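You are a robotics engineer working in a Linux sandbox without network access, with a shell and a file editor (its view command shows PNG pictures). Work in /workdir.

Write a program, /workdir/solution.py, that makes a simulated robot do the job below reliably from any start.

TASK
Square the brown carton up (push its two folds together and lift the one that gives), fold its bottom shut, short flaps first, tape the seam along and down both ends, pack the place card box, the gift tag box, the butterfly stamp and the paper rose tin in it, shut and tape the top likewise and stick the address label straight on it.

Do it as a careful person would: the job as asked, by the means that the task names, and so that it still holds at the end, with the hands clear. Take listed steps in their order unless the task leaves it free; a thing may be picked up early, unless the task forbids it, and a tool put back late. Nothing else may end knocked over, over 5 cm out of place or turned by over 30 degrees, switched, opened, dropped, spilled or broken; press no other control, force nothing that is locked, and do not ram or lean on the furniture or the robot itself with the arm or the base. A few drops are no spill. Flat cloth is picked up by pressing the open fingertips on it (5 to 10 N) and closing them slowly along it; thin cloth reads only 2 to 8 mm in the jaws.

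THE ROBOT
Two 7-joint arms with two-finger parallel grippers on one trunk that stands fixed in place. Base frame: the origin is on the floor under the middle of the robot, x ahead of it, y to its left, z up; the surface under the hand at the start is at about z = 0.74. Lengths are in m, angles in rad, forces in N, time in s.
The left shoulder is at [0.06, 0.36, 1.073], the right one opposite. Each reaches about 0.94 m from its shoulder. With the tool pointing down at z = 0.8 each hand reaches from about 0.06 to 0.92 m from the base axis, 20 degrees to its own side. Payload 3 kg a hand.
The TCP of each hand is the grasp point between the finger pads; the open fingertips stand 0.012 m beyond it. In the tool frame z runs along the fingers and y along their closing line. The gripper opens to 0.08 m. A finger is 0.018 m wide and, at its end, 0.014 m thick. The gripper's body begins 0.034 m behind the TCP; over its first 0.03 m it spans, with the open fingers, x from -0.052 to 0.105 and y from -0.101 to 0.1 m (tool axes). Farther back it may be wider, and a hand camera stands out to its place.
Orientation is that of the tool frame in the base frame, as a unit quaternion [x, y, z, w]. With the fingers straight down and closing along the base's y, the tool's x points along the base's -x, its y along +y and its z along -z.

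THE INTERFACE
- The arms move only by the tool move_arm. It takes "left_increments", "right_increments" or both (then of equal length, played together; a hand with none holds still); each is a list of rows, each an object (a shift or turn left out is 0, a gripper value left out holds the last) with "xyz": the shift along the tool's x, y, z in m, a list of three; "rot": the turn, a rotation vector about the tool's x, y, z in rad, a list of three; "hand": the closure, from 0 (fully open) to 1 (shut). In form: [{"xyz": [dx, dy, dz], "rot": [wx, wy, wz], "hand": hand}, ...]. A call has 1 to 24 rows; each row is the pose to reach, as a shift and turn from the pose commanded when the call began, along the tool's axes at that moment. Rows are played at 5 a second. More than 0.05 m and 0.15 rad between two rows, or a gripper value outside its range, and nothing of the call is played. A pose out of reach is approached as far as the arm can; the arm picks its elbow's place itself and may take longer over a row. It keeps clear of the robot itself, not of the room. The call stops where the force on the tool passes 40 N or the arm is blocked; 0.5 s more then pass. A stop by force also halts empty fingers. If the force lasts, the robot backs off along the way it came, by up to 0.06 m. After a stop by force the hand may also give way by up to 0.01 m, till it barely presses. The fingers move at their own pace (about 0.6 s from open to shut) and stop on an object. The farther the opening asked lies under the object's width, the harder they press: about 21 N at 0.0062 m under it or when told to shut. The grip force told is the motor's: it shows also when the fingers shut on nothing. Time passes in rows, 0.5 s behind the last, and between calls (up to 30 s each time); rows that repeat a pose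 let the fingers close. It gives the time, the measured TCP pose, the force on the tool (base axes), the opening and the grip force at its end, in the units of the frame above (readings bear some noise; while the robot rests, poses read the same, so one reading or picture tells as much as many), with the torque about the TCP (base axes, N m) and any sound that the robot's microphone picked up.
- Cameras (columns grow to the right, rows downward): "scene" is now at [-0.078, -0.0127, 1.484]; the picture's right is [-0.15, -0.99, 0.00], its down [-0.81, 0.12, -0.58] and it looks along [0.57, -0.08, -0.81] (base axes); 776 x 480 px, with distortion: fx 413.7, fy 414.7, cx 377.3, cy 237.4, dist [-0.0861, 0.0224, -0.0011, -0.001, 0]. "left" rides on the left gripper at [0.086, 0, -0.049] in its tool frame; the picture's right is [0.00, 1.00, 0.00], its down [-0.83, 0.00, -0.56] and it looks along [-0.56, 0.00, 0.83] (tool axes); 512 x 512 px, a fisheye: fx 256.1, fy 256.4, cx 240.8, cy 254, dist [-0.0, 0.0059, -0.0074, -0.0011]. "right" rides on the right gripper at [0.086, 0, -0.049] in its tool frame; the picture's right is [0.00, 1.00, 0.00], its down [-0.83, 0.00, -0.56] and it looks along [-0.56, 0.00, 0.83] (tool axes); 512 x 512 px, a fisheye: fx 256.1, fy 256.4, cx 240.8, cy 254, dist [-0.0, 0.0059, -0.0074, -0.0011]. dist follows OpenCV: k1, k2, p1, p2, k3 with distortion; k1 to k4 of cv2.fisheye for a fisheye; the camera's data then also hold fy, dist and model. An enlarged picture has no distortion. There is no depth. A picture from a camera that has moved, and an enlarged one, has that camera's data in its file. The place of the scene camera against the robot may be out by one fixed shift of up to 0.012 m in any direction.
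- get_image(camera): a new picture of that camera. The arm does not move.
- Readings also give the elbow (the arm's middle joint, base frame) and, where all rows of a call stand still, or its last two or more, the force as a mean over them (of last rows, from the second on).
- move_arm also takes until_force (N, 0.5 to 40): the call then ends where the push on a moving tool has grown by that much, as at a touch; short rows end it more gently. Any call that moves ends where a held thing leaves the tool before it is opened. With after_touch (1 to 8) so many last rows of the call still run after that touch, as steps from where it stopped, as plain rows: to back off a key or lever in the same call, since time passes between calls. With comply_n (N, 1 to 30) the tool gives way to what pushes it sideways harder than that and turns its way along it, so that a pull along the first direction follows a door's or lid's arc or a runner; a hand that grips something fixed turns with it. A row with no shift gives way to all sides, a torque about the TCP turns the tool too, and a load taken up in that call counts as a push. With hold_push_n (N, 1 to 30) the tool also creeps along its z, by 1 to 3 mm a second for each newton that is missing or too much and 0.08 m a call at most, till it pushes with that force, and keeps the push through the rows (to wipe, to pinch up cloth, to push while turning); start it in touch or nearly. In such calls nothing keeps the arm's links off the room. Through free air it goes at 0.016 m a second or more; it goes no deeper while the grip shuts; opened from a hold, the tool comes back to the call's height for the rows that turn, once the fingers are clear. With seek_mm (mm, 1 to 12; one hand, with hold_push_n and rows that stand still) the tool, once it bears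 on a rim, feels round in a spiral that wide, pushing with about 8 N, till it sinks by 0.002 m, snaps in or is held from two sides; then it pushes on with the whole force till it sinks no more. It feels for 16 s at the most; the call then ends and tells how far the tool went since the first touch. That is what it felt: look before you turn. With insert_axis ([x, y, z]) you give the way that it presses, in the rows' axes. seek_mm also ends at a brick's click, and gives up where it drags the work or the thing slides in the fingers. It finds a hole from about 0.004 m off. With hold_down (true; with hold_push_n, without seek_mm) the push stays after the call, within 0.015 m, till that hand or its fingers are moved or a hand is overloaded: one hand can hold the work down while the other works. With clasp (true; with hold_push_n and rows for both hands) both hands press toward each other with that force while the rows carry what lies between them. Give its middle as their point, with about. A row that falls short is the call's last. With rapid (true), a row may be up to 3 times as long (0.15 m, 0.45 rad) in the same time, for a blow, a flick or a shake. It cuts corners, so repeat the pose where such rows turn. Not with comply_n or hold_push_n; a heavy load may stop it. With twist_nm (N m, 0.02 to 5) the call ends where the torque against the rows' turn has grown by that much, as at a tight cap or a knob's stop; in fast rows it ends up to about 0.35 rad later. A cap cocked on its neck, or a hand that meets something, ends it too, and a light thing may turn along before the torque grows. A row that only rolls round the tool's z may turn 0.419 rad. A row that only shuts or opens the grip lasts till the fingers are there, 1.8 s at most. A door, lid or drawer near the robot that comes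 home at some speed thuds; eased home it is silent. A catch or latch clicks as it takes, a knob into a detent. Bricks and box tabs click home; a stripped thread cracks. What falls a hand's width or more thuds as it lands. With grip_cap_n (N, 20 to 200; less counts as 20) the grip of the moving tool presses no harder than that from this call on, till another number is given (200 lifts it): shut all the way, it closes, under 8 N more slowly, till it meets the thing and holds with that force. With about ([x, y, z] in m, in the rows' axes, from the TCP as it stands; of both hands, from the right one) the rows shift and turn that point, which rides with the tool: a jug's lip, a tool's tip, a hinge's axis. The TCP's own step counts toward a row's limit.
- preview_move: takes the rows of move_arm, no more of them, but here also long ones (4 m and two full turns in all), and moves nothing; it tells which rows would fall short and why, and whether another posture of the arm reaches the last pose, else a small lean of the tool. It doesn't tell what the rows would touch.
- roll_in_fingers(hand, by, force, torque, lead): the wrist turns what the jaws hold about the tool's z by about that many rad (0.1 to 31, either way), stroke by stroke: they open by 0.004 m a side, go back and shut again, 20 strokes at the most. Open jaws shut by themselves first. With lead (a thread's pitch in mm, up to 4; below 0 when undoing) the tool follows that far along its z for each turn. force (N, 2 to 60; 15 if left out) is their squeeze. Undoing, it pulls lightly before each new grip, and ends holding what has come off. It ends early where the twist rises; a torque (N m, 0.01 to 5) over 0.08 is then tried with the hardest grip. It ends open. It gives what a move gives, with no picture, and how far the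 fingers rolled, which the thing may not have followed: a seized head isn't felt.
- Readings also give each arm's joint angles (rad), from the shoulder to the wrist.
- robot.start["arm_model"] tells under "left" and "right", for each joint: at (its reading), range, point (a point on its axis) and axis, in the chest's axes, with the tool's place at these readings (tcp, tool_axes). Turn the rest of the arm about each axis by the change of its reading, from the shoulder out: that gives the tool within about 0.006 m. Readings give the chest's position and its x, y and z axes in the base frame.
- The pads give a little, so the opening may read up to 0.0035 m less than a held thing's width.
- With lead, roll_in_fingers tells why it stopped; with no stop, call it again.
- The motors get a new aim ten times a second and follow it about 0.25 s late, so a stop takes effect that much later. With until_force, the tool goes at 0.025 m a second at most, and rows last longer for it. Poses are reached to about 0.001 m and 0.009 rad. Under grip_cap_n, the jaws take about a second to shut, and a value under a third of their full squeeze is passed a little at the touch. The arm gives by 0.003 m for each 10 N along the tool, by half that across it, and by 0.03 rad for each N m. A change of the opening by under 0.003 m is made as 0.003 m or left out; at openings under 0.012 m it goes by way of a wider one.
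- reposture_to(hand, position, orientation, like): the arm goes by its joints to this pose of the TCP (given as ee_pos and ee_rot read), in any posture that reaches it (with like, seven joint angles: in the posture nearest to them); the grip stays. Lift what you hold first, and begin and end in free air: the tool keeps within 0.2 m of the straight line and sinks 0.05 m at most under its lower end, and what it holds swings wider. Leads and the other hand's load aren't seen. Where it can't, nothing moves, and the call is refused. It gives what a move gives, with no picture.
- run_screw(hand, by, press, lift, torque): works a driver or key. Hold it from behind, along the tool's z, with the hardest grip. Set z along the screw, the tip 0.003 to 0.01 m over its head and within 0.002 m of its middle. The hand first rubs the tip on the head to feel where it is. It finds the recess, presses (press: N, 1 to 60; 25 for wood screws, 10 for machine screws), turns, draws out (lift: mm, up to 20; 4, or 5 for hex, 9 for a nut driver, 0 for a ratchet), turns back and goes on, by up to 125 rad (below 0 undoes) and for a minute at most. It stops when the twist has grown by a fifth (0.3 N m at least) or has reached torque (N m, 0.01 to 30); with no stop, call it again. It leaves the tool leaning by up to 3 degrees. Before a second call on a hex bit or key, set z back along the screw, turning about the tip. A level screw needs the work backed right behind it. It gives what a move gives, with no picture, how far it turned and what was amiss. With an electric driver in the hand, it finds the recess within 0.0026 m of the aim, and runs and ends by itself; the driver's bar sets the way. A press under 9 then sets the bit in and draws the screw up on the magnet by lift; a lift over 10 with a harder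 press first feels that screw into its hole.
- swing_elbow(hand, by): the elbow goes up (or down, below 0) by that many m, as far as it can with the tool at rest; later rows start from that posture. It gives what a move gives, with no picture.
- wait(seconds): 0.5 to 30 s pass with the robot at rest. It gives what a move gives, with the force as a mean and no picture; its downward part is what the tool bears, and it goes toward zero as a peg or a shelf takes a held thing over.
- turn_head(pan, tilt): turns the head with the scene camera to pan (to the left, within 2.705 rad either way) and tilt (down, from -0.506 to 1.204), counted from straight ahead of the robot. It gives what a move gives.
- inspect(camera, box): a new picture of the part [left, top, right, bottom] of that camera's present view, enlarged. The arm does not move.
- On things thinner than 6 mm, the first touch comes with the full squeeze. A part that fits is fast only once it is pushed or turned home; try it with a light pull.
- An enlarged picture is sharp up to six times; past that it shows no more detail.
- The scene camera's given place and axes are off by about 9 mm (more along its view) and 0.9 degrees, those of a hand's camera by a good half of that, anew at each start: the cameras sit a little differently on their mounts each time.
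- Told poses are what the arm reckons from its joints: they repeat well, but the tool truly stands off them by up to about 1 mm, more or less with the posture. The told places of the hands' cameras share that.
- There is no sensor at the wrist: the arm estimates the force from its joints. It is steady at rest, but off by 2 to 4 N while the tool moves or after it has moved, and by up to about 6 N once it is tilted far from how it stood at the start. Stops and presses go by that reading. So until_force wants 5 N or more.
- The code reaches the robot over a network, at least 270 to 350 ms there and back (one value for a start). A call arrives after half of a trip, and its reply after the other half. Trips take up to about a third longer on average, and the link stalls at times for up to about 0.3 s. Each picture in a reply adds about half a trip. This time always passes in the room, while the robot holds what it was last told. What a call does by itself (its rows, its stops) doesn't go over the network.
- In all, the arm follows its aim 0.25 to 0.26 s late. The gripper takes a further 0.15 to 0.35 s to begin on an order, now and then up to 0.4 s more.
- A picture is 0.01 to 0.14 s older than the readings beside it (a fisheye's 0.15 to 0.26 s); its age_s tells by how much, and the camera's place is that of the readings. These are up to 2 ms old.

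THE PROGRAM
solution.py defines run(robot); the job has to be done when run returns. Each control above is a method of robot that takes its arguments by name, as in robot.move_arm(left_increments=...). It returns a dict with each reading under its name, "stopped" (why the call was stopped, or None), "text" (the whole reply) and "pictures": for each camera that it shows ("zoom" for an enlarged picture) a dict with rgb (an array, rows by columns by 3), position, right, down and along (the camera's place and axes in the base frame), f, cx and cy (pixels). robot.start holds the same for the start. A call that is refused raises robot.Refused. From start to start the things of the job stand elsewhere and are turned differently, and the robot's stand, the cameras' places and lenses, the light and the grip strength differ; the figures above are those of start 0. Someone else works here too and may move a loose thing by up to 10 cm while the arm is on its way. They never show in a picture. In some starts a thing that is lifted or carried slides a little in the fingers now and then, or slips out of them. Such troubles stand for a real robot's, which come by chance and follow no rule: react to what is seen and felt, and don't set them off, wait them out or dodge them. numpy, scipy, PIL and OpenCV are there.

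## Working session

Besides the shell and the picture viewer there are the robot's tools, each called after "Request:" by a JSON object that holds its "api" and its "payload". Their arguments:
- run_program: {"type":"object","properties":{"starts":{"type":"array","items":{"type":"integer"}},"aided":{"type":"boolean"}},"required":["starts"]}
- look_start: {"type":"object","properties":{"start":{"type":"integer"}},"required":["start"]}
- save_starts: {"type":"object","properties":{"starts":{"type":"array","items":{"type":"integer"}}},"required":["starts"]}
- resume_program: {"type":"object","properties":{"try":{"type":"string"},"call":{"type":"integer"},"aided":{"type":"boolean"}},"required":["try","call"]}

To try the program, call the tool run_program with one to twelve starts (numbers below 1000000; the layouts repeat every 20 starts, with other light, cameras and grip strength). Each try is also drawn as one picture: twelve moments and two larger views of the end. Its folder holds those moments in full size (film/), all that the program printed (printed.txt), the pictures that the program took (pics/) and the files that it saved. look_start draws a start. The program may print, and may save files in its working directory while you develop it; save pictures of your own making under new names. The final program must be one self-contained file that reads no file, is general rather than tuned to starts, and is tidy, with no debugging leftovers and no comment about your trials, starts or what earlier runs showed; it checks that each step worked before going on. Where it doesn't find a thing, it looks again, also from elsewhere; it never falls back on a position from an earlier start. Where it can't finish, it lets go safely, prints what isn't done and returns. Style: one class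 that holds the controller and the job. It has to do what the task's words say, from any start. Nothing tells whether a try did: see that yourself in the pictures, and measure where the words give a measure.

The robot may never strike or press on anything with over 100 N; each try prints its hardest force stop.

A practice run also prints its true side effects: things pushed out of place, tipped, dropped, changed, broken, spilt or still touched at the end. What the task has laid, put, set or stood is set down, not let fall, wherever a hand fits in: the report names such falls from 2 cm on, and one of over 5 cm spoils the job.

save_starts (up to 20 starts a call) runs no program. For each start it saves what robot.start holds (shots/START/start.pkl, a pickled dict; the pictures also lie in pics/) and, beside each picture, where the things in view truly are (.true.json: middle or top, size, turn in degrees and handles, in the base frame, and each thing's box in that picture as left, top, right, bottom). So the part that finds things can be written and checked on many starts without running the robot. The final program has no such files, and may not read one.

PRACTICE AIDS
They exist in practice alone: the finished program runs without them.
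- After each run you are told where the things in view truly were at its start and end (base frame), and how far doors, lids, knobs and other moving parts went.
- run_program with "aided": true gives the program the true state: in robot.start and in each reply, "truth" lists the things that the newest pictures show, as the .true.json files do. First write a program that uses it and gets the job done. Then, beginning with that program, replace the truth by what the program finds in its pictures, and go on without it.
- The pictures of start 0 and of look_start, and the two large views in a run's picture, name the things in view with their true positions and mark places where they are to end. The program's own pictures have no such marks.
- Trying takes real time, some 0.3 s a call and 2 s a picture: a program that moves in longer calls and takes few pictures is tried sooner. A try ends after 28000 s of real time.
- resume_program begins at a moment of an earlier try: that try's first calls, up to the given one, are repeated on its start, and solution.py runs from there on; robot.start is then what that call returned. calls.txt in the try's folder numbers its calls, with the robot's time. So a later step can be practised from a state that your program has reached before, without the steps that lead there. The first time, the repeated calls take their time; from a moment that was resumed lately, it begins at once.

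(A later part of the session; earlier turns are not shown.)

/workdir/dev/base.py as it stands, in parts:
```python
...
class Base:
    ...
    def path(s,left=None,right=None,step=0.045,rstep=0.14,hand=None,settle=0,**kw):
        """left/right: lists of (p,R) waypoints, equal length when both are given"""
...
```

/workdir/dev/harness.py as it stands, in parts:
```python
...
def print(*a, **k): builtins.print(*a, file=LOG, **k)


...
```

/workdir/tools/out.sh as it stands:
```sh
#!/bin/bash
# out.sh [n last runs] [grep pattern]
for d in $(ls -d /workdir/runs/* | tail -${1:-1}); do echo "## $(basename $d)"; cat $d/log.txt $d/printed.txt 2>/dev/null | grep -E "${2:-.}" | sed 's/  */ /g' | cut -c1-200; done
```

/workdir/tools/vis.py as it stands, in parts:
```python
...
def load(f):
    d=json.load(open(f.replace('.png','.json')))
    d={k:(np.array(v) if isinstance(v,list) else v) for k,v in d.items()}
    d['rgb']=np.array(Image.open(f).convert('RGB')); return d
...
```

```bash
cd /workdir; tools/out.sh 10 'PREVIEW|FAIL|TROUBLE|Trouble|STOP|LABEL|ELBOW|MOVED|see .* False' | cut -c1-190
```

```text
## 079_start20
 #21 PREVIEW ['right_increments'] ['slide_gun', 'grasp_gun', 'grasp'] short: row 2, 3 (row 2: joint 4 at its end (1 is at the shoulder); short by 0.023 m and 0.0 rad; another posture of the 
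 #125 ELBOW [ 0.146 -0.638 1.221] ['<lambda>:1171', 'tape_half:1164', 'stroke:1132', 'take_gun:1084']
 #133 ELBOW [ 0.136 -0.675 1.116] ['<lambda>:1171', 'tape_half:1164', 'stroke:1138', 'roll:1129']
 #306 STOP stopped in row 8 (left hand): the force on the tool changed by as much as was asked; the commanded pose now lies on the ['<lambda>', 'pack', 'set_down', 'move']
 #313 STOP stopped in row 7 (left hand): the force on the tool changed by as much as was asked; the commanded pose now lies on the ['<genexpr>', 'grasp', 'play', 'move']
 #317 MOVED gift tag box [-32.9 -46.2 0.8] err gift t 1.7 0.5 1.2 ['<lambda>', 'pack', '<genexpr>', 'grasp']
 #330 STOP stopped in row 8 (left hand): the force on the tool changed by as much as was asked; the commanded pose now lies on the ['<lambda>', 'pack', 'set_down', 'move']
 #348 STOP stopped in row 8 (left hand): the force on the tool changed by as much as was asked; the commanded pose now lies on the ['<lambda>', 'pack', 'set_down', 'move']
 #363 STOP stopped in row 8 (left hand): the force on the tool changed by as much as was asked; the commanded pose now lies on the ['<lambda>', 'pack', 'set_down', 'move']
 #387 ELBOW [ 0.194 -0.633 1.193] ['attempt:1321', '<lambda>:1171', 'tape_half:1162', 'rest:372']
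 #404 ELBOW [ 0.122 -0.665 1.172] ['<lambda>:1171', 'tape_half:1164', 'stroke:1132', 'take_gun:1084']
 #413 ELBOW [ 0.108 -0.683 1.071] ['<lambda>:1171', 'tape_half:1164', 'stroke:1138', 'roll:1129']
TROUBLE at call 528 t 1153 ['tidy_gun:1106', 'slide_gun:1058', 'shift:323', 'move:310']
TROUBLE left [0.6 0.401 1.08 ] [1.3 2. 1.9] [-1.58 0.57 1.7 2.04 -0.6 1.25 0.36]
TROUBLE right [ 0.348 -0.34 0.791] [-0.5 1.7 0.8] [-0.85 0.16 0.64 2.95 -1. 0.11 0.86]
Trouble: the right hand fell short of its pose.
 #535 MOVED gun [-93.4 -29.5 12.4] err gun -1.1 -1.6 0.4 ['<genexpr>', 'attempt', 'tidy_gun', 'find']
 #538 PREVIEW ['right_increments'] ['attempt', 'fetch_label', 'peel_label'] short: row 6 (row 6: the arm would meet the robot's body; short by 0.023 m and 0.0 rad; another posture of the arm
 #540 PREVIEW ['right_increments'] ['attempt', 'fetch_label', 'peel_label'] short: row 6 (row 6: the arm would meet the robot's body; short by 0.02 m and 0.0 rad; another posture of the arm 
 #550 see label False score 0.08 moved [0. 0. 0.] err label -94.9 -12.0 -0.7
 #559 ELBOW [ 0.119 -0.669 1.16 ] ['<genexpr>:1454', 'attempt:1321', 'smooth_label:1269', 'rest:372']
 #562 see laid label False score 0.19 moved [0. 0. 0.] err laid l -141.6 413.4 10.7
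 #565 see laid label False score 0.23 moved [0. 0. 0.] err laid l -141.6 413.4 10.7
 #567 MOVED laid label [-126.9 -198.5 40.5] err laid l -146.5 -201.1 37.1 ['<genexpr>', 'attempt', 'smooth_label', 'find']
TROUBLE at call 577 t 1255 ['smooth_label:1273', 'press:333']
TROUBLE left [0.6 0.4 1.08] [0. 2.6 4.1] [-1.58 0.57 1.7 2.04 -0.6 1.24 0.36]
TROUBLE right [ 0.32 -0.167 0.844] [-0.3 1.5 0.1] [-1.44 0.24 1.88 2.92 -0.68 0.37 0.72]
Trouble: the right hand found nothing to press on.
 #585 MOVED laid label [-102.3 -48.1 -22. ] err laid l -370.8 152.9 60.1 ['<genexpr>', 'attempt', 'smooth_label', 'find']
TROUBLE at call 586 t 1270 ['smooth_label:1271', 'hover:795', 'move:310']
TROUBLE left [0.6 0.402 1.08 ] [0.5 3.9 1.8] [-1.59 0.56 1.7 2.04 -0.6 1.24 0.35]
TROUBLE right [ 0.283 -0.228 0.945] [ 0.2 1. -0.2] [-1.83 1.16 2.14 3.03 -0.97 1.22 1.21]
Trouble: the right hand fell short of its pose.
TROUBLE at call 595 t 1284 ['smooth_label:1271', 'hover:795', 'move:310']
TROUBLE left [0.6 0.398 1.08 ] [-0.8 2.7 2.7] [-1.58 0.56 1.7 2.04 -0.59 1.24 0.35]
TROUBLE right [ 0.283 -0.229 0.945] [-0.3 1.3 -0.8] [-1.83 1.16 2.14 3.03 -0.97 1.22 1.23]
Trouble: the right hand fell short of its pose.
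FAILED at call 600 RuntimeError('gave up: stick the label on') []
## 079_start21
 #119 ELBOW [ 0.229 -0.639 1.095] ['<lambda>:1171', 'tape_half:1164', 'stroke:1138', 'roll:1129']
 #280 STOP stopped in row 8 (left hand): the force on the tool changed by as much as was asked; the commanded pose now lies on the ['<lambda>', 'pack', 'set_down', 'move']
 #295 STOP stopped in row 8 (left hand): the force on the tool changed by as much as was asked; the commanded pose now lies on the ['<lambda>', 'pack', 'set_down', 'move']
 #306 STOP stopped in row 4 (left hand): the held thing left the tool; the commanded pose is now the measured one ['approach', 'hover', 'rise', 'move']
TROUBLE at call 306 t 713 ['<lambda>:1291', 'pack:1202', 'approach:801', 'hover:792', 'rise:364', 'move:303', 'check_loads:320']
TROUBLE left [0.497 0.375 0.933] [-0.4 -2.3 1.7] [-1.37 0.68 1.54 2.31 -0.93 1.43 -0.19]
TROUBLE right [ 0.6 -0.4 1.08] [0.7 0.2 2.1] [-1.57 0.61 1.71 2.04 -0.64 1.27 0.38]
Trouble: the butterfly stamp slipped out of the left hand.
 #326 STOP stopped in row 8 (left hand): the force on the tool changed by as much as was asked; the commanded pose now lies on the ['<lambda>', 'pack', 'set_down', 'move']
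 #341 STOP stopped in row 8 (left hand): the force on the tool changed by as much as was asked; the commanded pose now lies on the ['<lambda>', 'pack', 'set_down', 'move']
 #365 ELBOW [ 0.183 -0.625 1.218] ['attempt:1321', '<lambda>:1171', 'tape_half:1162', 'rest:372']
 #390 ELBOW [ 0.226 -0.641 1.07 ] ['<lambda>:1171', 'tape_half:1164', 'stroke:1138', 'roll:1129']
 #467 ELBOW [ 0.216 -0.647 1.061] ['<lambda>:1172', 'tape_half:1164', 'stroke:1138', 'roll:1129']
 #548 see label False score 0.07 moved [0. 0. 0.] err label -12.3 -19.0 0.7
 #557 ELBOW [ 0.117 -0.663 1.182] ['<genexpr>:1454', 'attempt:1321', 'smooth_label:1269', 'rest:372']
LABEL off [10. -2. 2.] yaw 0.0 [0.845, 0.845]
## 079_start22
 #132 ELBOW [ 0.211 -0.649 1.1 ] ['<lambda>:1171', 'tape_half:1164', 'stroke:1138', 'roll:1129']
 #290 STOP stopped in row 8 (left hand): the force on the tool changed by as much as was asked; the commanded pose now lies on the ['<lambda>', 'pack', 'set_down', 'move']
 #305 STOP stopped in row 8 (left hand): the force on the tool changed by as much as was asked; the commanded pose now lies on the ['<lambda>', 'pack', 'set_down', 'move']
 #320 STOP stopped in row 8 (left hand): the force on the tool changed by as much as was asked; the commanded pose now lies on the ['<lambda>', 'pack', 'set_down', 'move']
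 #335 STOP stopped in row 8 (left hand): the force on the tool changed by as much as was asked; the commanded pose now lies on the ['<lambda>', 'pack', 'set_down', 'move']
 #383 ELBOW [ 0.246 -0.628 1.087] ['<lambda>:1171', 'tape_half:1164', 'stroke:1138', 'roll:1129']
 #458 ELBOW [ 0.223 -0.643 1.08 ] ['<lambda>:1172', 'tape_half:1164', 'stroke:1138', 'roll:1129']
TROUBLE at call 489 t 1082 ['fetch_label:1259', 'peel_label:1233', 'play:784', 'move:310']
TROUBLE left [0.601 0.4 1.08 ] [-0.3 0.3 -0.8] [-1.58 0.56 1.69 2.04 -0.59 1.25 0.35]
TROUBLE right [ 0.481 -0.468 0.843] [ 2.1 -0.4 -0.1] [-1.11 0.4 0.75 2.86 0. -0.58 -2.07]
Trouble: the right hand fell short of its pose.
TROUBLE at call 500 t 1102 ['fetch_label:1259', 'peel_label:1233', 'play:784', 'move:310']
TROUBLE left [0.599 0.4 1.08 ] [0.6 0.1 0. ] [-1.59 0.56 1.7 2.05 -0.59 1.24 0.35]
TROUBLE right [ 0.48 -0.469 0.842] [ 0.7 -0.1 0.2] [-1.11 0.4 0.75 2.86 0. -0.57 -2.06]
Trouble: the right hand fell short of its pose.
TROUBLE at call 511 t 1124 ['fetch_label:1259', 'peel_label:1233', 'play:784', 'move:310']
TROUBLE left [0.6 0.4 1.08] [0.6 1.6 0.1] [-1.58 0.55 1.69 2.04 -0.58 1.24 0.35]
TROUBLE right [ 0.479 -0.469 0.841] [ 1.8 -1.1 -0.8] [-1.1 0.4 0.75 2.86 0.02 -0.57 -2.07]
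Trouble: the right hand fell short of its pose.
FAILED at call 517 RuntimeError('gave up: stick the label on') []
## 079_start23
 #117 ELBOW [ 0.243 -0.63 1.095] ['<lambda>:1171', 'tape_half:1164', 'stroke:1138', 'roll:1129']
 #196 ELBOW [ 0.232 -0.637 1.096] ['<lambda>:1172', 'tape_half:1164', 'stroke:1138', 'roll:1129']
 #279 STOP stopped in row 7 (left hand): the force on the tool changed by as much as was asked; the commanded pose now lies on the ['<lambda>', 'pack', 'set_down', 'move']
 #309 STOP stopped in row 8 (left hand): the force on the tool changed by as much as was asked; the commanded pose now lies on the ['<lambda>', 'pack', 'set_down', 'move']
 #324 STOP stopped in row 8 (left hand): the force on the tool changed by as much as was asked; the commanded pose now lies on the ['<lambda>', 'pack', 'set_down', 'move']
 #372 ELBOW [ 0.253 -0.624 1.084] ['<lambda>:1171', 'tape_half:1164', 'stroke:1138', 'roll:1129']
 #448 ELBOW [ 0.241 -0.632 1.083] ['<lambda>:1172', 'tape_half:1164', 'stroke:1138', 'roll:1129']
 #480 ELBOW [-0.02 -0.676 1.1 ] ['attempt:1321', 'fetch_label:1259', 'peel_label:1227', 'hover:795']
 #482 ELBOW [ 0.014 -0.683 1.091] ['attempt:1321', 'fetch_label:1259', 'peel_label:1233', 'play:784']
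 #487 see label False score 0.09 moved [0. 0. 0.] err label 26.8 19.0 -0.2
LABEL off [ 9. -0. 2.] yaw 0.0 [0.844, 0.845]
## 079_start24
 #106 ELBOW [ 0.192 -0.622 1.216] ['take_gun:1080', 'grasp_gun:1044', 'grasp:1019', 'play:784']
 #120 ELBOW [ 0.206 -0.65 1.107] ['<lambda>:1171', 'tape_half:1164', 'stroke:1138', 'roll:1129']
 #198 ELBOW [ 0.192 -0.658 1.089] ['<lambda>:1172', 'tape_half:1164', 'stroke:1138', 'roll:1129']
 #278 STOP stopped in row 8 (left hand): the force on the tool changed by as much as was asked; the commanded pose now lies on the ['<lambda>', 'pack', 'set_down', 'move']
 #293 STOP stopped in row 8 (left hand): the force on the tool changed by as much as was asked; the commanded pose now lies on the ['<lambda>', 'pack', 'set_down', 'move']
 #308 STOP stopped in row 8 (left hand): the force on the tool changed by as much as was asked; the commanded pose now lies on the ['<lambda>', 'pack', 'set_down', 'move']
 #372 ELBOW [ 0.232 -0.637 1.081] ['<lambda>:1171', 'tape_half:1164', 'stroke:1138', 'roll:1129']
TROUBLE at call 391 t 897 ['<lambda>:1171', 'tape_half:1160', 'taped:1430', 'taped:1146', 'hover:795', 'move:310']
TROUBLE left [0.6 0.4 1.08] [-0.5 0.5 1.7] [-1.58 0.58 1.7 2.04 -0.61 1.25 0.37]
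TROUBLE right [ 0.523 -0.258 1.049] [ 0.4 -0.3 -0.1] [-1.31 -0.3 1.43 2.12 -2.85 -0.57 0.25]
Trouble: the right hand fell short of its pose.
 #447 STOP stopped in row 5 (right hand): the held thing left the tool; the commanded pose is now the measured one ['tape_half', 'stroke', 'take_gun', 'move']
TROUBLE at call 447 t 1024 ['<lambda>:1172', 'tape_half:1164', 'stroke:1132', 'take_gun:1084', 'move:303', 'check_loads:320']
TROUBLE left [0.541 0.165 0.859] [1.7 0.5 2.8] [-1.09 1.23 1.34 2.25 -1.04 0.9 -0.99]
TROUBLE right [ 0.53 -0.273 0.928] [-0.4 0.2 0.8] [-1.54 0.86 1.54 2.56 -1.4 0.62 -2.16]
Trouble: the gun slipped out of the right hand.
 #471 ELBOW [ 0.164 -0.643 1.199] ['take_gun:1080', 'grasp_gun:1044', 'grasp:1019', 'play:784']
 #513 ELBOW [ 0.048 -0.682 1.127] ['attempt:1321', 'fetch_label:1259', 'peel_label:1227', 'hover:795']
 #520 see label False score 0.11 moved [0. 0. 0.] err label 27.1 20.7 0.3
 #532 see laid label False score 0.15 moved [0. 0. 0.] err laid l -46.0 483.1 -20.8
 #535 MOVED laid label [-110. 187.6 44.4] err laid l -156.9 670.7 23.6 ['<genexpr>', 'attempt', 'smooth_label', 'find']
TROUBLE at call 543 t 1228 ['smooth_label:1273', 'press:333']
TROUBLE left [0.6 0.401 1.08 ] [0.1 0.5 0.8] [-1.59 0.56 1.7 2.04 -0.59 1.24 0.35]
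TROUBLE right [0.436 0.286 0.841] [ 0.5 -0.1 1.4] [ 0.52 1.12 0.83 1.24 -0.82 1.13 0.93]
Trouble: the right hand found nothing to press on.
 #552 MOVED laid label [-106.3 5.7 35. ] err laid l -60.2 -46.6 0.6 ['<genexpr>', 'attempt', 'smooth_label', 'find']
TROUBLE at call 560 t 1257 ['smooth_label:1273', 'press:333']
TROUBLE left [0.6 0.4 1.08] [-0.9 0.5 0.2] [-1.59 0.56 1.7 2.04 -0.59 1.24 0.35]
TROUBLE right [0.325 0.287 0.842] [0.9 0.4 2.2] [ 0.58 0.94 0.78 1.54 -0.74 0.98 0.5 ]
Trouble: the right hand found nothing to press on.
TROUBLE at call 577 t 1290 ['smooth_label:1273', 'press:333']
TROUBLE left [0.601 0.4 1.08 ] [0.4 0.2 1.8] [-1.58 0.57 1.7 2.04 -0.6 1.24 0.36]
TROUBLE right [0.322 0.287 0.846] [0.4 0.9 0.9] [ 0.58 0.92 0.77 1.55 -0.74 0.97 0.5 ]
Trouble: the right hand found nothing to press on.
FAILED at call 583 RuntimeError('gave up: stick the label on') []
## 079_start25
 #124 ELBOW [ 0.231 -0.625 1.157] ['<lambda>:1171', 'tape_half:1164', 'stroke:1132', 'take_gun:1084']
 #132 ELBOW [ 0.2 -0.654 1.094] ['<lambda>:1171', 'tape_half:1164', 'stroke:1138', 'roll:1129']
 #133 ELBOW [ 0.19 -0.659 1.077] ['<lambda>:1171', 'tape_half:1164', 'stroke:1138', 'roll:1129']
TROUBLE at call 218 t 512 ['<lambda>:1172', 'tape_half:1164', 'stroke:1142', 'put_gun_down:1091', 'play:784', 'move:310']
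TROUBLE left [0.442 0.224 0.933] [ 1.2 1.5 17.4] [-1.55 1.24 1.62 2.61 -0.99 1.02 -0.94]
TROUBLE right [ 0.483 -0.163 0.819] [-0.2 0.2 -4.8] [-2.33 -0.43 2.84 2.74 0.09 -0.57 -2.9 ]
Trouble: the right hand fell short of its pose.
Trouble in letting go: the right hand fell short of its pose.
Trouble in letting go: the right hand fell short of its pose.
Trouble in letting go: the right hand fell short of its pose.
 #232 see carton False score 0.37 moved [0. 0. 0.] err carton -1.0 1.9 0.3
 #272 see carton False score 0.27 moved [0. 0. 0.] err carton 1.0 1.5 0.0
 #273 see carton False score 0.28 moved [0. 0. 0.] err carton 1.0 1.5 0.0
 #275 see carton False score 0.29 moved [0. 0. 0.] err carton 1.0 1.5 0.0
TROUBLE at call 275 t 638 ['spread_flaps:1002', 'leave:885', 'find:533']
TROUBLE left [0.485 0.161 1.22 ] [-0.5 -0.3 0.7] [-0.18 -0.34 0.52 2. 0.18 1.44 0.29]
TROUBLE right [0.376 0.181 0.917] [0.3 1.6 2. ] [ 1.13 0.4 -0.06 1.95 -0.21 0.75 1.49]
Trouble: the carton is not to be seen.
 #289 see carton False score 0.18 moved [0. 0. 0.] err carton 1.0 1.5 0.0
 #296 see carton False score 0.15 moved [0. 0. 0.] err carton -1.2 3.4 0.3
 #303 see carton False score 0.17 moved [0. 0. 0.] err carton -1.2 3.4 0.3
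 #310 see carton False score 0.17 moved [0. 0. 0.] err carton -1.2 3.4 0.3
TROUBLE at call 315 t 741 ['spread_flaps:997', 'approach:807']
TROUBLE left [0.6 0.4 1.08] [-0.9 -0.8 1. ] [-1.58 0.57 1.7 2.04 -0.6 1.24 0.35]
TROUBLE right [ 0.599 -0.4 1.08 ] [-0.1 -0.5 1.2] [-1.59 0.56 1.7 2.05 -0.6 1.24 0.36]
Trouble: the carton does not stay in one place.
 #322 see carton False score 0.16 moved [0. 0. 0.] err carton -1.2 3.7 0.3
 #329 see carton False score 0.16 moved [0. 0. 0.] err carton -1.2 3.4 0.3
 #336 see carton False score 0.16 moved [0. 0. 0.] err carton -1.2 3.4 0.2
 #343 see carton False score 0.16 moved [0. 0. 0.] err carton -1.2 3.4 0.3
TROUBLE at call 348 t 823 ['spread_flaps:997', 'approach:807']
TROUBLE left [0.6 0.4 1.08] [-0.6 0. -0.5] [-1.58 0.57 1.7 2.04 -0.6 1.25 0.36]
TROUBLE right [ 0.6 -0.4 1.079] [-1. 0.5 0.4] [-1.59 0.57 1.7 2.05 -0.6 1.24 0.36]
Trouble: the carton does not stay in one place.
FAILED at call 353 RuntimeError('gave up: spread the top flaps') []
## 079_start26
 #117 ELBOW [ 0.236 -0.633 1.107] ['<lambda>:1171', 'tape_half:1164', 'stroke:1138', 'roll:1129']
 #118 ELBOW [ 0.231 -0.638 1.09 ] ['<lambda>:1171', 'tape_half:1164', 'stroke:1138', 'roll:1129']
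 #275 STOP stopped in row 8 (left hand): the force on the tool changed by as much as was asked; the commanded pose now lies on the ['<lambda>', 'pack', 'set_down', 'move']
 #290 STOP stopped in row 8 (left hand): the force on the tool changed by as much as was asked; the commanded pose now lies on the ['<lambda>', 'pack', 'set_down', 'move']
 #353 ELBOW [ 0.178 -0.623 1.227] ['take_gun:1080', 'grasp_gun:1044', 'grasp:1011', 'hover:795']
 #355 ELBOW [ 0.194 -0.629 1.2 ] ['take_gun:1080', 'grasp_gun:1044', 'grasp:1019', 'play:784']
 #398 STOP stopped in row 20 (left hand): the held thing left the tool; the commanded pose is now the measured one ['attempt', '<lambda>', 'turn_on', 'move']
 #447 ELBOW [ 0.23 -0.638 1.086] ['<lambda>:1172', 'tape_half:1164', 'stroke:1138', 'roll:1129']
 #482 STOP stopped in row 5 (right hand): the held thing left the tool; the commanded pose is now the measured one ['fetch_label', 'peel_label', 'play', 'move']
 #487 see label False score 0.07 moved [0. 0. 0.] err label 26.3 -18.9 0.1
 #496 ELBOW [ 0.115 -0.659 1.193] ['<genexpr>:1454', 'attempt:1321', 'smooth_label:1269', 'rest:372']
LABEL off [ 6. -3. 2.] yaw 0.0 [0.845, 0.845]
## 079_start27
 #117 ELBOW [ 0.111 -0.66 1.191] ['take_gun:1080', 'grasp_gun:1044', 'grasp:1011', 'hover:795']
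 #119 ELBOW [ 0.127 -0.666 1.167] ['take_gun:1080', 'grasp_gun:1044', 'grasp:1019', 'play:784']
 #292 STOP stopped in row 8 (left hand): the force on the tool changed by as much as was asked; the commanded pose now lies on the ['<lambda>', 'pack', 'set_down', 'move']
 #307 STOP stopped in row 8 (left hand): the force on the tool changed by as much as was asked; the commanded pose now lies on the ['<lambda>', 'pack', 'set_down', 'move']
 #371 ELBOW [ 0.127 -0.638 1.231] ['take_gun:1080', 'grasp_gun:1044', 'grasp:1011', 'hover:795']
 #373 ELBOW [ 0.148 -0.646 1.203] ['take_gun:1080', 'grasp_gun:1044', 'grasp:1019', 'play:784']
 #491 ELBOW [ 0.031 -0.645 1.229] ['attempt:1321', 'fetch_label:1259', 'peel_label:1227', 'hover:795']
 #493 ELBOW [ 0.063 -0.667 1.185] ['attempt:1321', 'fetch_label:1259', 'peel_label:1233', 'play:784']
 #498 see label False score 0.10 moved [0. 0. 0.] err label -9.8 0.5 -0.2
 #510 see laid label False score 0.20 moved [0. 0. 0.] err laid l -11.3 493.7 -17.3
 #513 see laid label False score 0.25 moved [0. 0. 0.] err laid l -12.3 493.7 -21.3
 #515 see laid label False score 0.27 moved [0. 0. 0.] err laid l -13.3 493.7 -17.3
TROUBLE at call 517 t 1191 ['smooth_label:1270', 'find:533']
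TROUBLE left [0.6 0.4 1.08] [-0.5 -2.7 1.2] [-1.58 0.55 1.7 2.04 -0.58 1.24 0.35]
TROUBLE right [ 0.6 -0.4 1.08] [0.7 0.8 0.1] [-1.58 0.56 1.7 2.04 -0.6 1.25 0.36]
Trouble: the laid label is not to be seen.
 #525 see laid label False score 0.20 moved [0. 0. 0.] err laid l -16.3 485.7 -19.3
 #528 see laid label False score 0.26 moved [0. 0. 0.] err laid l -16.3 485.7 -26.3
 #530 see laid label False score 0.27 moved [0. 0. 0.] err laid l -16.3 486.7 -39.3
TROUBLE at call 532 t 1212 ['smooth_label:1270', 'find:533']
TROUBLE left [0.6 0.4 1.08] [-1.1 -1.8 0.5] [-1.59 0.54 1.7 2.04 -0.57 1.23 0.34]
TROUBLE right [ 0.6 -0.4 1.08] [ 0.5 2. -1.1] [-1.59 0.57 1.7 2.05 -0.59 1.24 0.35]
Trouble: the laid label is not to be seen.
 #540 see laid label False score 0.20 moved [0. 0. 0.] err laid l -18.3 478.7 -81.3
 #543 see laid label False score 0.24 moved [0. 0. 0.] err laid l -19.3 478.7 -82.3
 #545 see laid label False score 0.27 moved [0. 0. 0.] err laid l -18.3 478.7 -81.3
TROUBLE at call 547 t 1235 ['smooth_label:1270', 'find:533']
TROUBLE left [0.6 0.4 1.079] [ 1.4 -2.1 0.8] [-1.6 0.51 1.7 2.05 -0.54 1.22 0.32]
TROUBLE right [ 0.6 -0.4 1.08] [-0.2 1.8 -0.8] [-1.58 0.56 1.7 2.04 -0.59 1.25 0.35]
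Trouble: the laid label is not to be seen.
FAILED at call 552 RuntimeError('gave up: stick the label on') []
## 079_start28
 #104 ELBOW [ 0.173 -0.629 1.219] ['take_gun:1080', 'grasp_gun:1044', 'grasp:1011', 'hover:795']
 #106 ELBOW [ 0.184 -0.639 1.189] ['take_gun:1080', 'grasp_gun:1044', 'grasp:1019', 'play:784']
 #120 ELBOW [ 0.208 -0.65 1.092] ['<lambda>:1171', 'tape_half:1164', 'stroke:1138', 'roll:1129']
 #198 ELBOW [ 0.201 -0.655 1.08 ] ['<lambda>:1172', 'tape_half:1164', 'stroke:1138', 'roll:1129']
 #280 STOP stopped in row 8 (left hand): the force on the tool changed by as much as was asked; the commanded pose now lies on the ['<lambda>', 'pack', 'set_down', 'move']
 #295 STOP stopped in row 8 (left hand): the force on the tool changed by as much as was asked; the commanded pose now lies on the ['<lambda>', 'pack', 'set_down', 'move']
 #310 STOP stopped in row 8 (left hand): the force on the tool changed by as much as was asked; the commanded pose now lies on the ['<lambda>', 'pack', 'set_down', 'move']
 #366 ELBOW [ 0.235 -0.625 1.15 ] ['<lambda>:1171', 'tape_half:1164', 'stroke:1132', 'take_gun:1084']
 #375 ELBOW [ 0.223 -0.643 1.079] ['<lambda>:1171', 'tape_half:1164', 'stroke:1138', 'roll:1129']
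 #453 ELBOW [ 0.208 -0.651 1.063] ['<lambda>:1172', 'tape_half:1164', 'stroke:1138', 'roll:1129']
TROUBLE at call 482 t 1092 ['fetch_label:1259', 'peel_label:1233', 'play:784', 'move:310']
TROUBLE left [0.6 0.4 1.08] [ 2.3 -0.6 0.1] [-1.58 0.56 1.7 2.04 -0.59 1.24 0.35]
TROUBLE right [ 0.461 -0.476 0.828] [-0.4 -0.4 0.7] [-1.34 0.52 0.88 2.89 -0. -0.57 -2.3 ]
Trouble: the right hand fell short of its pose.
TROUBLE at call 493 t 1113 ['fetch_label:1259', 'peel_label:1233', 'play:784', 'move:310']
TROUBLE left [0.6 0.4 1.08] [ 2.3 0.4 -0.4] [-1.58 0.55 1.7 2.04 -0.58 1.24 0.35]
TROUBLE right [ 0.459 -0.476 0.829] [ 0.2 -0.4 1.2] [-1.32 0.5 0.85 2.89 -0.04 -0.57 -2.26]
Trouble: the right hand fell short of its pose.
TROUBLE at call 504 t 1134 ['fetch_label:1259', 'peel_label:1233', 'play:784', 'move:310']
TROUBLE left [0.6 0.4 1.08] [ 3.3 2.9 -0.7] [-1.59 0.55 1.7 2.04 -0.58 1.24 0.35]
TROUBLE right [ 0.46 -0.477 0.826] [ 0.6 0.5 -0.5] [-1.34 0.53 0.88 2.89 -0. -0.57 -2.32]
Trouble: the right hand fell short of its pose.
FAILED at call 510 RuntimeError('gave up: stick the label on') []
## 079_start30
 #94 ELBOW [ 0.178 -0.621 1.231] ['attempt:1321', '<lambda>:1171', 'tape_half:1162', 'rest:372']
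 #111 STOP stopped in row 13 (right hand): the held thing left the tool; the commanded pose is now the measured one ['tape_half', 'stroke', 'take_gun', 'move']
TROUBLE at call 111 t 270 ['<lambda>:1171', 'tape_half:1164', 'stroke:1132', 'take_gun:1084', 'move:303', 'check_loads:320']
TROUBLE left [0.448 0.275 0.936] [ 0.8 -0.9 8.3] [-1.68 1.21 1.64 2.6 -0.92 1.06 -1.09]
TROUBLE right [ 0.368 -0.075 1.103] [-1.2 2.6 -0.2] [-1.18 1.36 1.88 2.43 -0.42 1.18 -2.08]
Trouble: the gun slipped out of the right hand.
 #120 see gun False score 0.36 moved [0. 0. 0.] err gun -74.3 250.2 -9.0
 #123 see gun False score 0.34 moved [0. 0. 0.] err gun -74.3 250.2 -9.0
 #125 see gun False score 0.38 moved [0. 0. 0.] err gun -17.3 6.2 1.0
TROUBLE at call 127 t 300 ['find_stray:543', 'find:533']
TROUBLE left [0.6 0.4 1.08] [-0.5 0.1 0.3] [-1.58 0.57 1.7 2.04 -0.6 1.25 0.36]
TROUBLE right [ 0.6 -0.4 1.08] [-0.2 1.8 1.7] [-1.58 0.56 1.7 2.04 -0.6 1.25 0.35]
Trouble: the gun is not to be seen.
 #134 see gun False score 0.37 moved [0. 0. 0.] err gun -14.3 4.4 2.0
 #137 see gun False score 0.36 moved [0. 0. 0.] err gun -14.3 4.4 2.0
 #139 see gun False score 0.38 moved [0. 0. 0.] err gun -14.3 4.4 2.0
TROUBLE at call 141 t 320 ['find_stray:543', 'find:533']
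TROUBLE left [0.6 0.4 1.08] [ 0.4 -0.3 0.5] [-1.58 0.58 1.71 2.04 -0.61 1.25 0.36]
TROUBLE right [ 0.6 -0.4 1.081] [-0.8 -0.4 0.4] [-1.59 0.56 1.7 2.04 -0.59 1.24 0.35]
Trouble: the gun is not to be seen.
FAILED at call 146 RuntimeError('gave up: tape the bottom') []
```

```bash
cd /workdir && ls runs/079_start27 runs/079_start27/film; ls runs/079_start27/pics | tail -30 | tr '\n' ' '; sed -n 488,510p runs/079_start27/calls.txt | cut -c1-220; cat tools/mont.py
```

```text
runs/079_start27:
calls.txt
film
film.png
log.txt
look_peel_label_492.pkl
look_peel_label_498.pkl
look_taped_153.pkl
look_taped_183.pkl
look_taped_230.pkl
look_taped_360.pkl
look_taped_405.pkl
look_taped_435.pkl
look_taped_482.pkl
look_taped_94.pkl
pics
printed.txt
solution.py
state_1.pkl
state_10.pkl
state_11.pkl
state_12.pkl
state_13.pkl
state_2.pkl
state_3.pkl
state_4.pkl
state_5.pkl
state_6.pkl
state_7.pkl
state_8.pkl
state_9.pkl

runs/079_start27/film:
00_0s.png
01_40s.png
02_103s.png
03_157s.png
04_251s.png
05_394s.png
06_610s.png
07_793s.png
08_982s.png
09_1151s.png
10_1212s.png
11_1243s.png
552_zoom.json 552_zoom.png 557_zoom.json 557_zoom.png 565_zoom.json 565_zoom.png 568_scene.json 568_scene.png 570_left.json 570_left.png 573_scene.json 573_scene.png 580_zoom.json 580_zoom.png 583_scene.json 583_scene.png 585_left.json 585_left.png 588_scene.json 588_scene.png 595_zoom.json 595_zoom.png 598_scene.json 598_scene.png 600_left.json 600_left.png 603_scene.json 603_scene.png 608_scene.json 608_scene.png 488 1130.0 s reposture_to
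489 1130.4 s preview_move
490 1132.8 s move_arm
491 1133.1 s get_image
492 1135.9 s move_arm
493 1138.0 s move_arm
494 1140.1 s move_arm
495 1144.8 s move_arm
496 1146.5 s move_arm
497 1146.9 s inspect
498 1150.9 s reposture_to
499 1151.3 s preview_move
500 1153.2 s move_arm
501 1153.6 s inspect
502 1159.4 s move_arm
503 1161.2 s move_arm
504 1165.1 s move_arm
505 1166.6 s move_arm
506 1171.3 s move_arm
507 1176.9 s reposture_to
508 1177.9 s move_arm
509 1178.3 s inspect
510 1180.2 s move_arm
import sys
from PIL import Image, ImageDraw
# usage: mont.py out cols scale files...
out=sys.argv[1]; cols=int(sys.argv[2]); sc=float(sys.argv[3]); fs=sys.argv[4:]
ims=[Image.open(f).convert('RGB') for f in fs]
ims=[i.resize((int(i.width*sc),int(i.height*sc)),Image.LANCZOS) if sc!=1 else i for i in ims]
w=max(i.width for i in ims); h=max(i.height for i in ims)
rows=(len(ims)+cols-1)//cols
M=Image.new('RGB',(w*cols,h*rows))
for k,(i,f) in enumerate(zip(ims,fs)):
    ImageDraw.Draw(i).text((3,3),f.split('/')[-1],fill=(255,0,255))
    M.paste(i,(w*(k%cols),h*(k//cols)))
M.save(out)
```

```bash
cd /workdir && ls runs/079_start27/pics/*.png | tail -22 | head -10 | tr '\n' ' '; python3 tools/mont.py m.png 3 0.7 $(ls runs/079_start27/pics/*.png | tail -20 | head -6); python3 -c "
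from PIL import Image
print(Image.open('runs/079_start27/film/09_1151s.png').size)"
```

```text
runs/079_start27/pics/500_right.png runs/079_start27/pics/503_right.png runs/079_start27/pics/536_right.png runs/079_start27/pics/540_zoom.png runs/079_start27/pics/541_zoom.png runs/079_start27/pics/542_zoom.png runs/079_start27/pics/546_right.png runs/079_start27/pics/552_zoom.png runs/079_start27/pics/557_zoom.png runs/079_start27/pics/565_zoom.png (640, 400)
```

View /workdir/m.png

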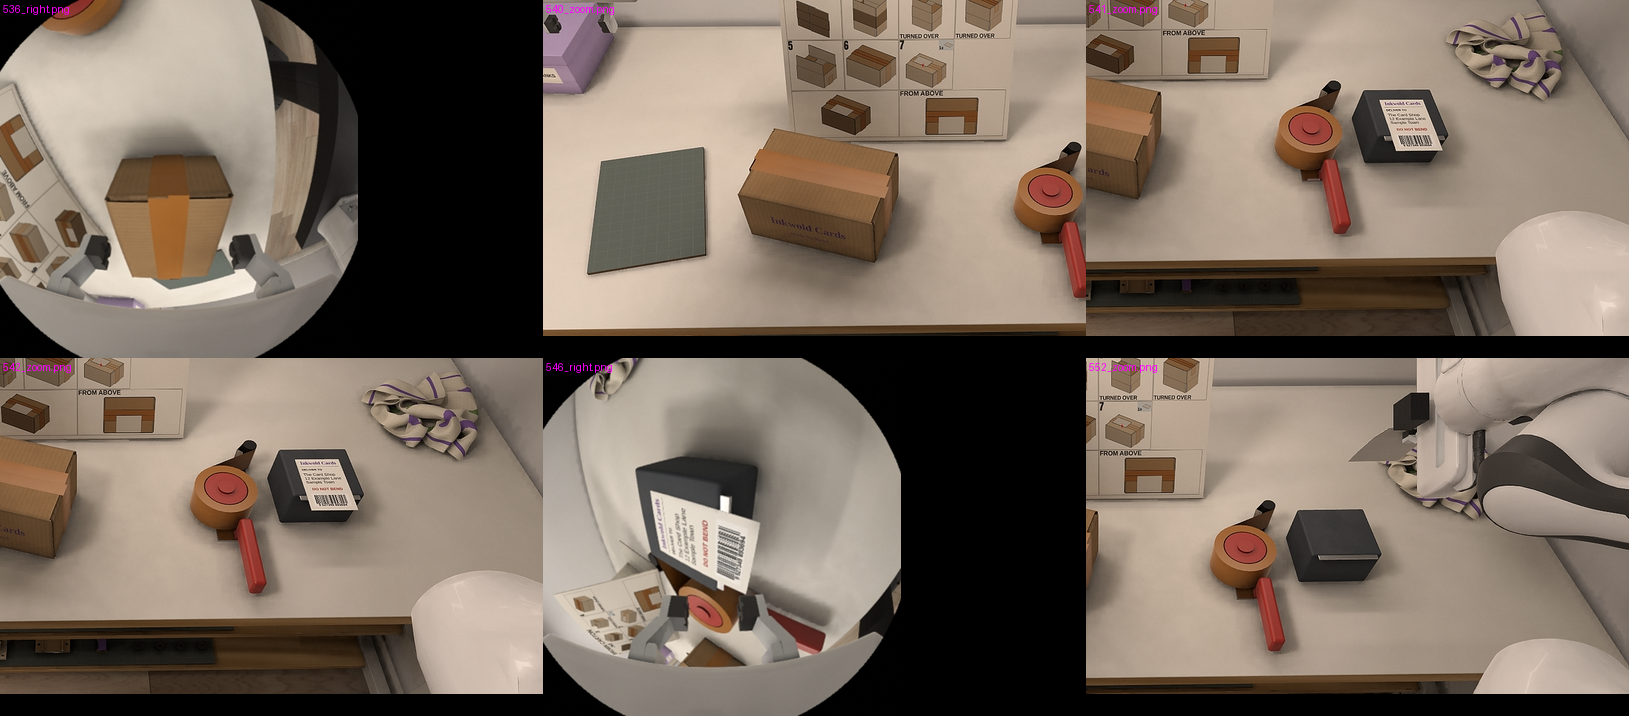

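```bash
cd /workdir && python3 tools/mont.py m.png 3 0.7 runs/079_start27/pics/557_zoom.png runs/079_start27/pics/565_zoom.png runs/079_start27/pics/568_scene.png $(ls runs/079_start21/pics/*zoom.png | tail -5 | head -3); for s in 20 21 23 24 26 27; do python3 - <<EOF
import glob,pickle,numpy as np,sys
sys.path.insert(0,'tools')
fs=sorted(glob.glob('runs/079_start$s/look_peel_label_*.pkl'))
p,pl,tr,r,l=pickle.load(open(fs[-1],'rb'))
t=tr['address label']; print($s, np.round(r[1].inv().apply(np.array(t['centre'])-r[0])*1e3), t['yaw'], t.get('tilt'), t['foot_top_z'], np.round(r[0],3))
p,pl,tr,r,l=pickle.load(open(fs[0],'rb'))
t=tr['address label']; p2=pickle.load(open(fs[-1],'rb'))[1]['label']; print('   err',np.round((p2[:2]-np.array(t['centre'])[:2])*1e3,1), p2[3]-t['yaw']-90)
EOF
done
```

```text
20 [ 0.  7. 44.] -108.0 63 [0.959, 1.06] [ 0.518 -0.495  1.05 ]
   err [ 2.1 -2. ] -0.6508487336871696
21 [ 2.  5. 48.] -131.0 63 [0.958, 1.058] [ 0.5   -0.354  1.05 ]
   err [ 0.7 -0. ] -0.294560382044466
23 [ 1.  6. 46.] -54.0 63 [0.959, 1.059] [ 0.536 -0.56   1.05 ]
   err [0.8 1. ] -0.17003922390472326
24 [ 5.  5. 45.] -59.0 63 [0.96, 1.06] [ 0.581 -0.501  1.05 ]
   err [2.1 1.7] 0.2926736970738659
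26 [-1.  6. 48.] -125.0 64 [0.958, 1.058] [ 0.541 -0.474  1.051]
   err [-0.7  0.1] -0.8618254401413452
27 [ 1.  6. 47.] -90.0 63 [0.958, 1.058] [ 0.532 -0.433  1.05 ]
   err [0.2 1.5] -0.22473848309029165
```

View /workdir/m.png

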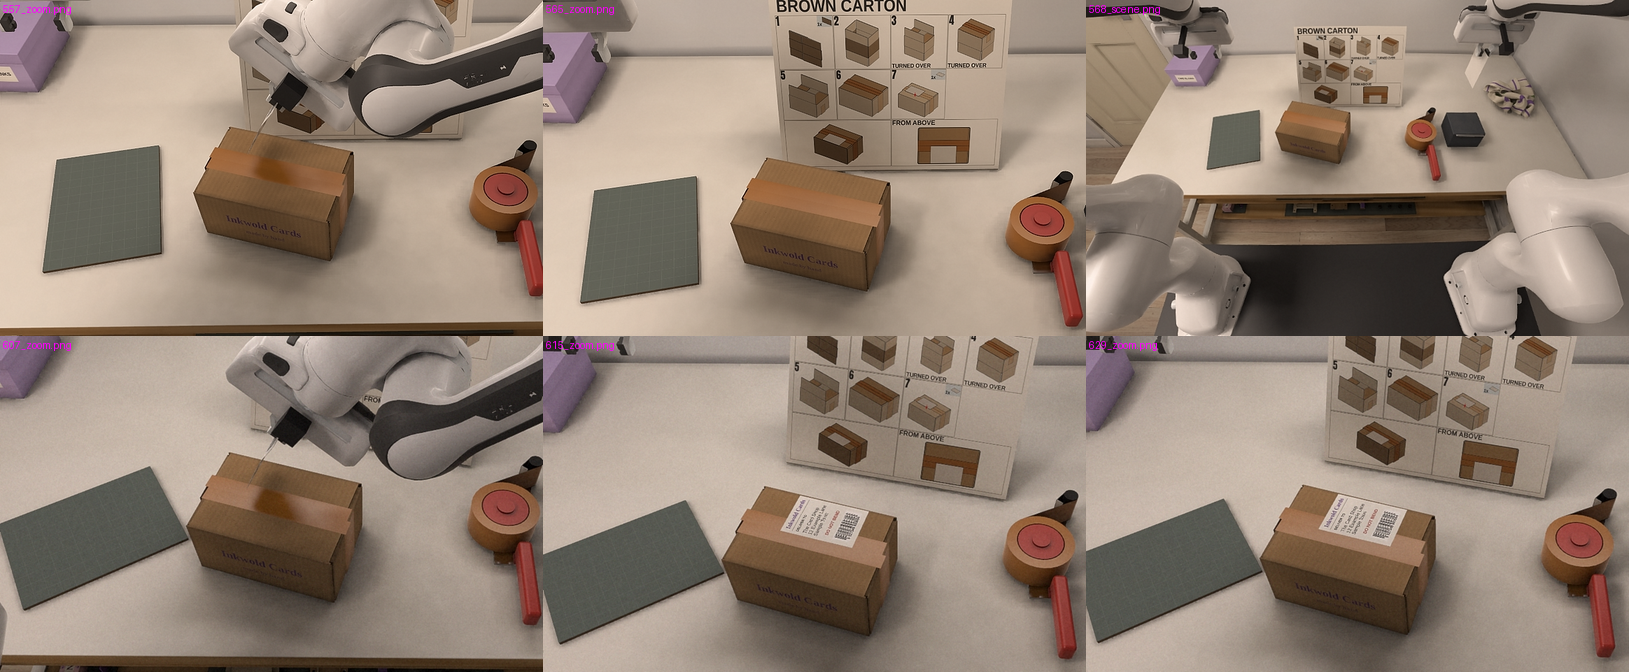

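```bash
cd /workdir && ls runs/079_start30/pics/*.png | tail -12 | tr '\n' ' '; python3 tools/mont.py m.png 3 0.7 $(ls runs/079_start30/pics/*.png | tail -5 | head -3); grep INHAND runs/079_start*/log.txt | awk '{$1=substr($1,15,2)}1' | grep gun | cut -c1-100 | head -70; python3 - <<EOF
import glob,pickle,numpy as np
for s in (21,24,30):
  for f in sorted(glob.glob('runs/079_start%d/look_find_stray_*.pkl'%s))[:1]:
    p,pl,tr,r,l=pickle.load(open(f,'rb')); n='butterfly stamp' if s==21 else 'red parcel tape gun'
    print(s,tr[n], pl['gun'])
EOF
```

```text
runs/079_start30/pics/141_scene.png runs/079_start30/pics/149_scene.png runs/079_start30/pics/150_zoom.png runs/079_start30/pics/153_scene.png runs/079_start30/pics/155_left.png runs/079_start30/pics/158_scene.png runs/079_start30/pics/163_scene.png runs/079_start30/pics/164_zoom.png runs/079_start30/pics/167_scene.png runs/079_start30/pics/169_left.png runs/079_start30/pics/172_scene.png runs/079_start30/pics/177_scene.png 20 #124 INHAND gun [ 21. -17. 25. -56. 0. -27.] tilt 0 gap 0.0221 take_gun
20 #213 INHAND gun [ 22. -18. 26. -56. -0. -26.] tilt 0 gap 0.0218 take_gun
20 #403 INHAND gun [ 22. -17. 26. -56. 0. -27.] tilt 0 gap 0.0221 take_gun
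20 #481 INHAND gun [ 21. -18. 26. -56. -0. -27.] tilt 0 gap 0.0221 take_gun
21 #110 INHAND gun [ 24. -17. 27. -54. 0. -25.] tilt 0 gap 0.0219 take_gun
21 #187 INHAND gun [ 25. -18. 28. -52. -0. -24.] tilt 1 gap 0.0219 take_gun
21 #381 INHAND gun [ 22. -17. 26. -55. -0. -27.] tilt 0 gap 0.0219 take_gun
21 #458 INHAND gun [ 26. -17. 28. -52. 0. -24.] tilt 0 gap 0.0219 take_gun
21 #503 INHAND gun [ 23. -17. 26. -55. -0. -26.] tilt 0 gap 0.0219 take_gun
22 #122 INHAND gun [ 25. -17. 28. -52. 1. -25.] tilt 0 gap 0.0219 take_gun
22 #199 INHAND gun [ 26. -17. 28. -52. 0. -24.] tilt 0 gap 0.0219 take_gun
22 #375 INHAND gun [ 25. -17. 29. -51. 0. -24.] tilt 0 gap 0.0219 take_gun
22 #450 INHAND gun [ 25. -17. 28. -53. 0. -25.] tilt 0 gap 0.0219 take_gun
23 #107 INHAND gun [ 22. -17. 27. -55. -0. -26.] tilt 0 gap 0.0220 take_gun
23 #185 INHAND gun [ 24. -17. 27. -54. -0. -25.] tilt 0 gap 0.0220 take_gun
23 #364 INHAND gun [ 25. -17. 26. -53. -0. -25.] tilt 0 gap 0.0220 take_gun
23 #438 INHAND gun [ 21. -17. 26. -56. 0. -27.] tilt 0 gap 0.0220 take_gun
24 #110 INHAND gun [ 24. -17. 27. -53. 0. -25.] tilt 0 gap 0.0220 take_gun
24 #188 INHAND gun [ 24. -17. 27. -54. 0. -25.] tilt 0 gap 0.0220 take_gun
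24 #363 INHAND gun [ 24. -17. 26. -53. 1. -26.] tilt 0 gap 0.0220 take_gun
24 #446 INHAND gun [ 26. -17. 28. -52. -0. -24.] tilt 0 gap 0.0220 take_gun
24 #447 INHAND gun [ -20. 54. 156. -104. 76. 120.] tilt 0 gap 0.0000 stroke
24 #475 INHAND gun [ 25. -17. 27. -53. 0. -24.] tilt 0 gap 0.0220 take_gun
25 #123 INHAND gun [ 23. -17. 27. -54. 1. -26.] tilt 0 gap 0.0218 take_gun
25 #198 INHAND gun [ 24. -17. 27. -53. 0. -26.] tilt 0 gap 0.0218 take_gun
25 #234 INHAND gun [ 217. -202. 264. 219. -111. 292.] tilt 90 gap 0.0795 hover
25 #244 INHAND gun [ 58. 215. -172. -26. 172. -178.] tilt 90 gap 0.0400 lay_down
25 #245 INHAND gun [ 73. 199. -175. -11. 156. -182.] tilt 90 gap 0.0389 roll_over
25 #246 INHAND gun [ 76. 198. -162. -9. 154. -168.] tilt 90 gap 0.0396 lay_down
25 #247 INHAND gun [ 35. 239. -151. -49. 196. -157.] tilt 90 gap 0.0396 lay_down
25 #248 INHAND gun [ -5. 283. -126. -89. 239. -131.] tilt 90 gap 0.0396 lay_down
25 #250 INHAND gun [-116. 278. -150. -200. 234. -155.] tilt 90 gap 0.0396 hover
25 #254 INHAND gun [-150. -264. -184. -64. -292. -210.] tilt 90 gap 0.0396 approach
25 #278 INHAND gun [ -7. 92. 35. -88. 48. 13.] tilt 90 gap 0.0314 let_go
25 #279 INHAND gun [ 11. 92. 9. -71. 48. -13.] tilt 90 gap 0.0314 put_gun_down
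25 #280 INHAND gun [ 16. 92. 0. -65. 48. -22.] tilt 90 gap 0.0314 put_gun_down
26 #107 INHAND gun [ 23. -18. 26. -54. 0. -26.] tilt 0 gap 0.0221 take_gun
26 #184 INHAND gun [ 22. -17. 26. -56. 0. -27.] tilt 0 gap 0.0221 take_gun
26 #359 INHAND gun [ 23. -17. 28. -55. 0. -26.] tilt 0 gap 0.0221 take_gun
26 #437 INHAND gun [ 23. -17. 27. -54. -0. -26.] tilt 0 gap 0.0221 take_gun
27 #123 INHAND gun [ 25. -17. 27. -53. 1. -25.] tilt 0 gap 0.0220 take_gun
27 #200 INHAND gun [ 24. -17. 28. -53. 0. -25.] tilt 0 gap 0.0220 take_gun
27 #377 INHAND gun [ 24. -17. 27. -53. 0. -25.] tilt 0 gap 0.0220 take_gun
27 #452 INHAND gun [ 25. -17. 27. -53. 1. -25.] tilt 0 gap 0.0220 take_gun
28 #110 INHAND gun [ 23. -17. 28. -54. -0. -26.] tilt 0 gap 0.0221 take_gun
28 #187 INHAND gun [ 22. -17. 26. -56. -0. -27.] tilt 0 gap 0.0221 take_gun
28 #365 INHAND gun [ 23. -18. 26. -54. 0. -26.] tilt 0 gap 0.0221 take_gun
28 #442 INHAND gun [ 23. -18. 26. -54. -0. -26.] tilt 0 gap 0.0221 take_gun
30 #110 INHAND gun [ 23. -16. 28. -54. 1. -25.] tilt 0 gap 0.0219 take_gun
21 {'name': 'butterfly stamp', 'centre': [0.496, 0.372, 0.759], 'size': [0.05, 0.05, 0.026], 'yaw': 36.0, 'tilt': 0, 'foot_top_z': [0.746, 0.772]} [ 0.38455583 -0.23555192  0.74        0.48343314]
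24 {'name': 'red parcel tape gun', 'centre': [0.571, -0.298, 0.769], 'size': [0.307, 0.125, 0.058], 'yaw': 9.0, 'tilt': 0, 'foot_top_z': [0.74, 0.798], 'handles': [[0.482, -0.33, 0.769]]} [ 0.5305 -0.2732  0.74    0.    ]
30 {'name': 'red parcel tape gun', 'centre': [0.412, -0.126, 0.808], 'size': [0.307, 0.125, 0.058], 'yaw': -13.0, 'tilt': 0, 'foot_top_z': [0.779, 0.838], 'handles': [[0.317, -0.122, 0.808]]} [ 0.3676 -0.0754  0.74    0.    ]
```

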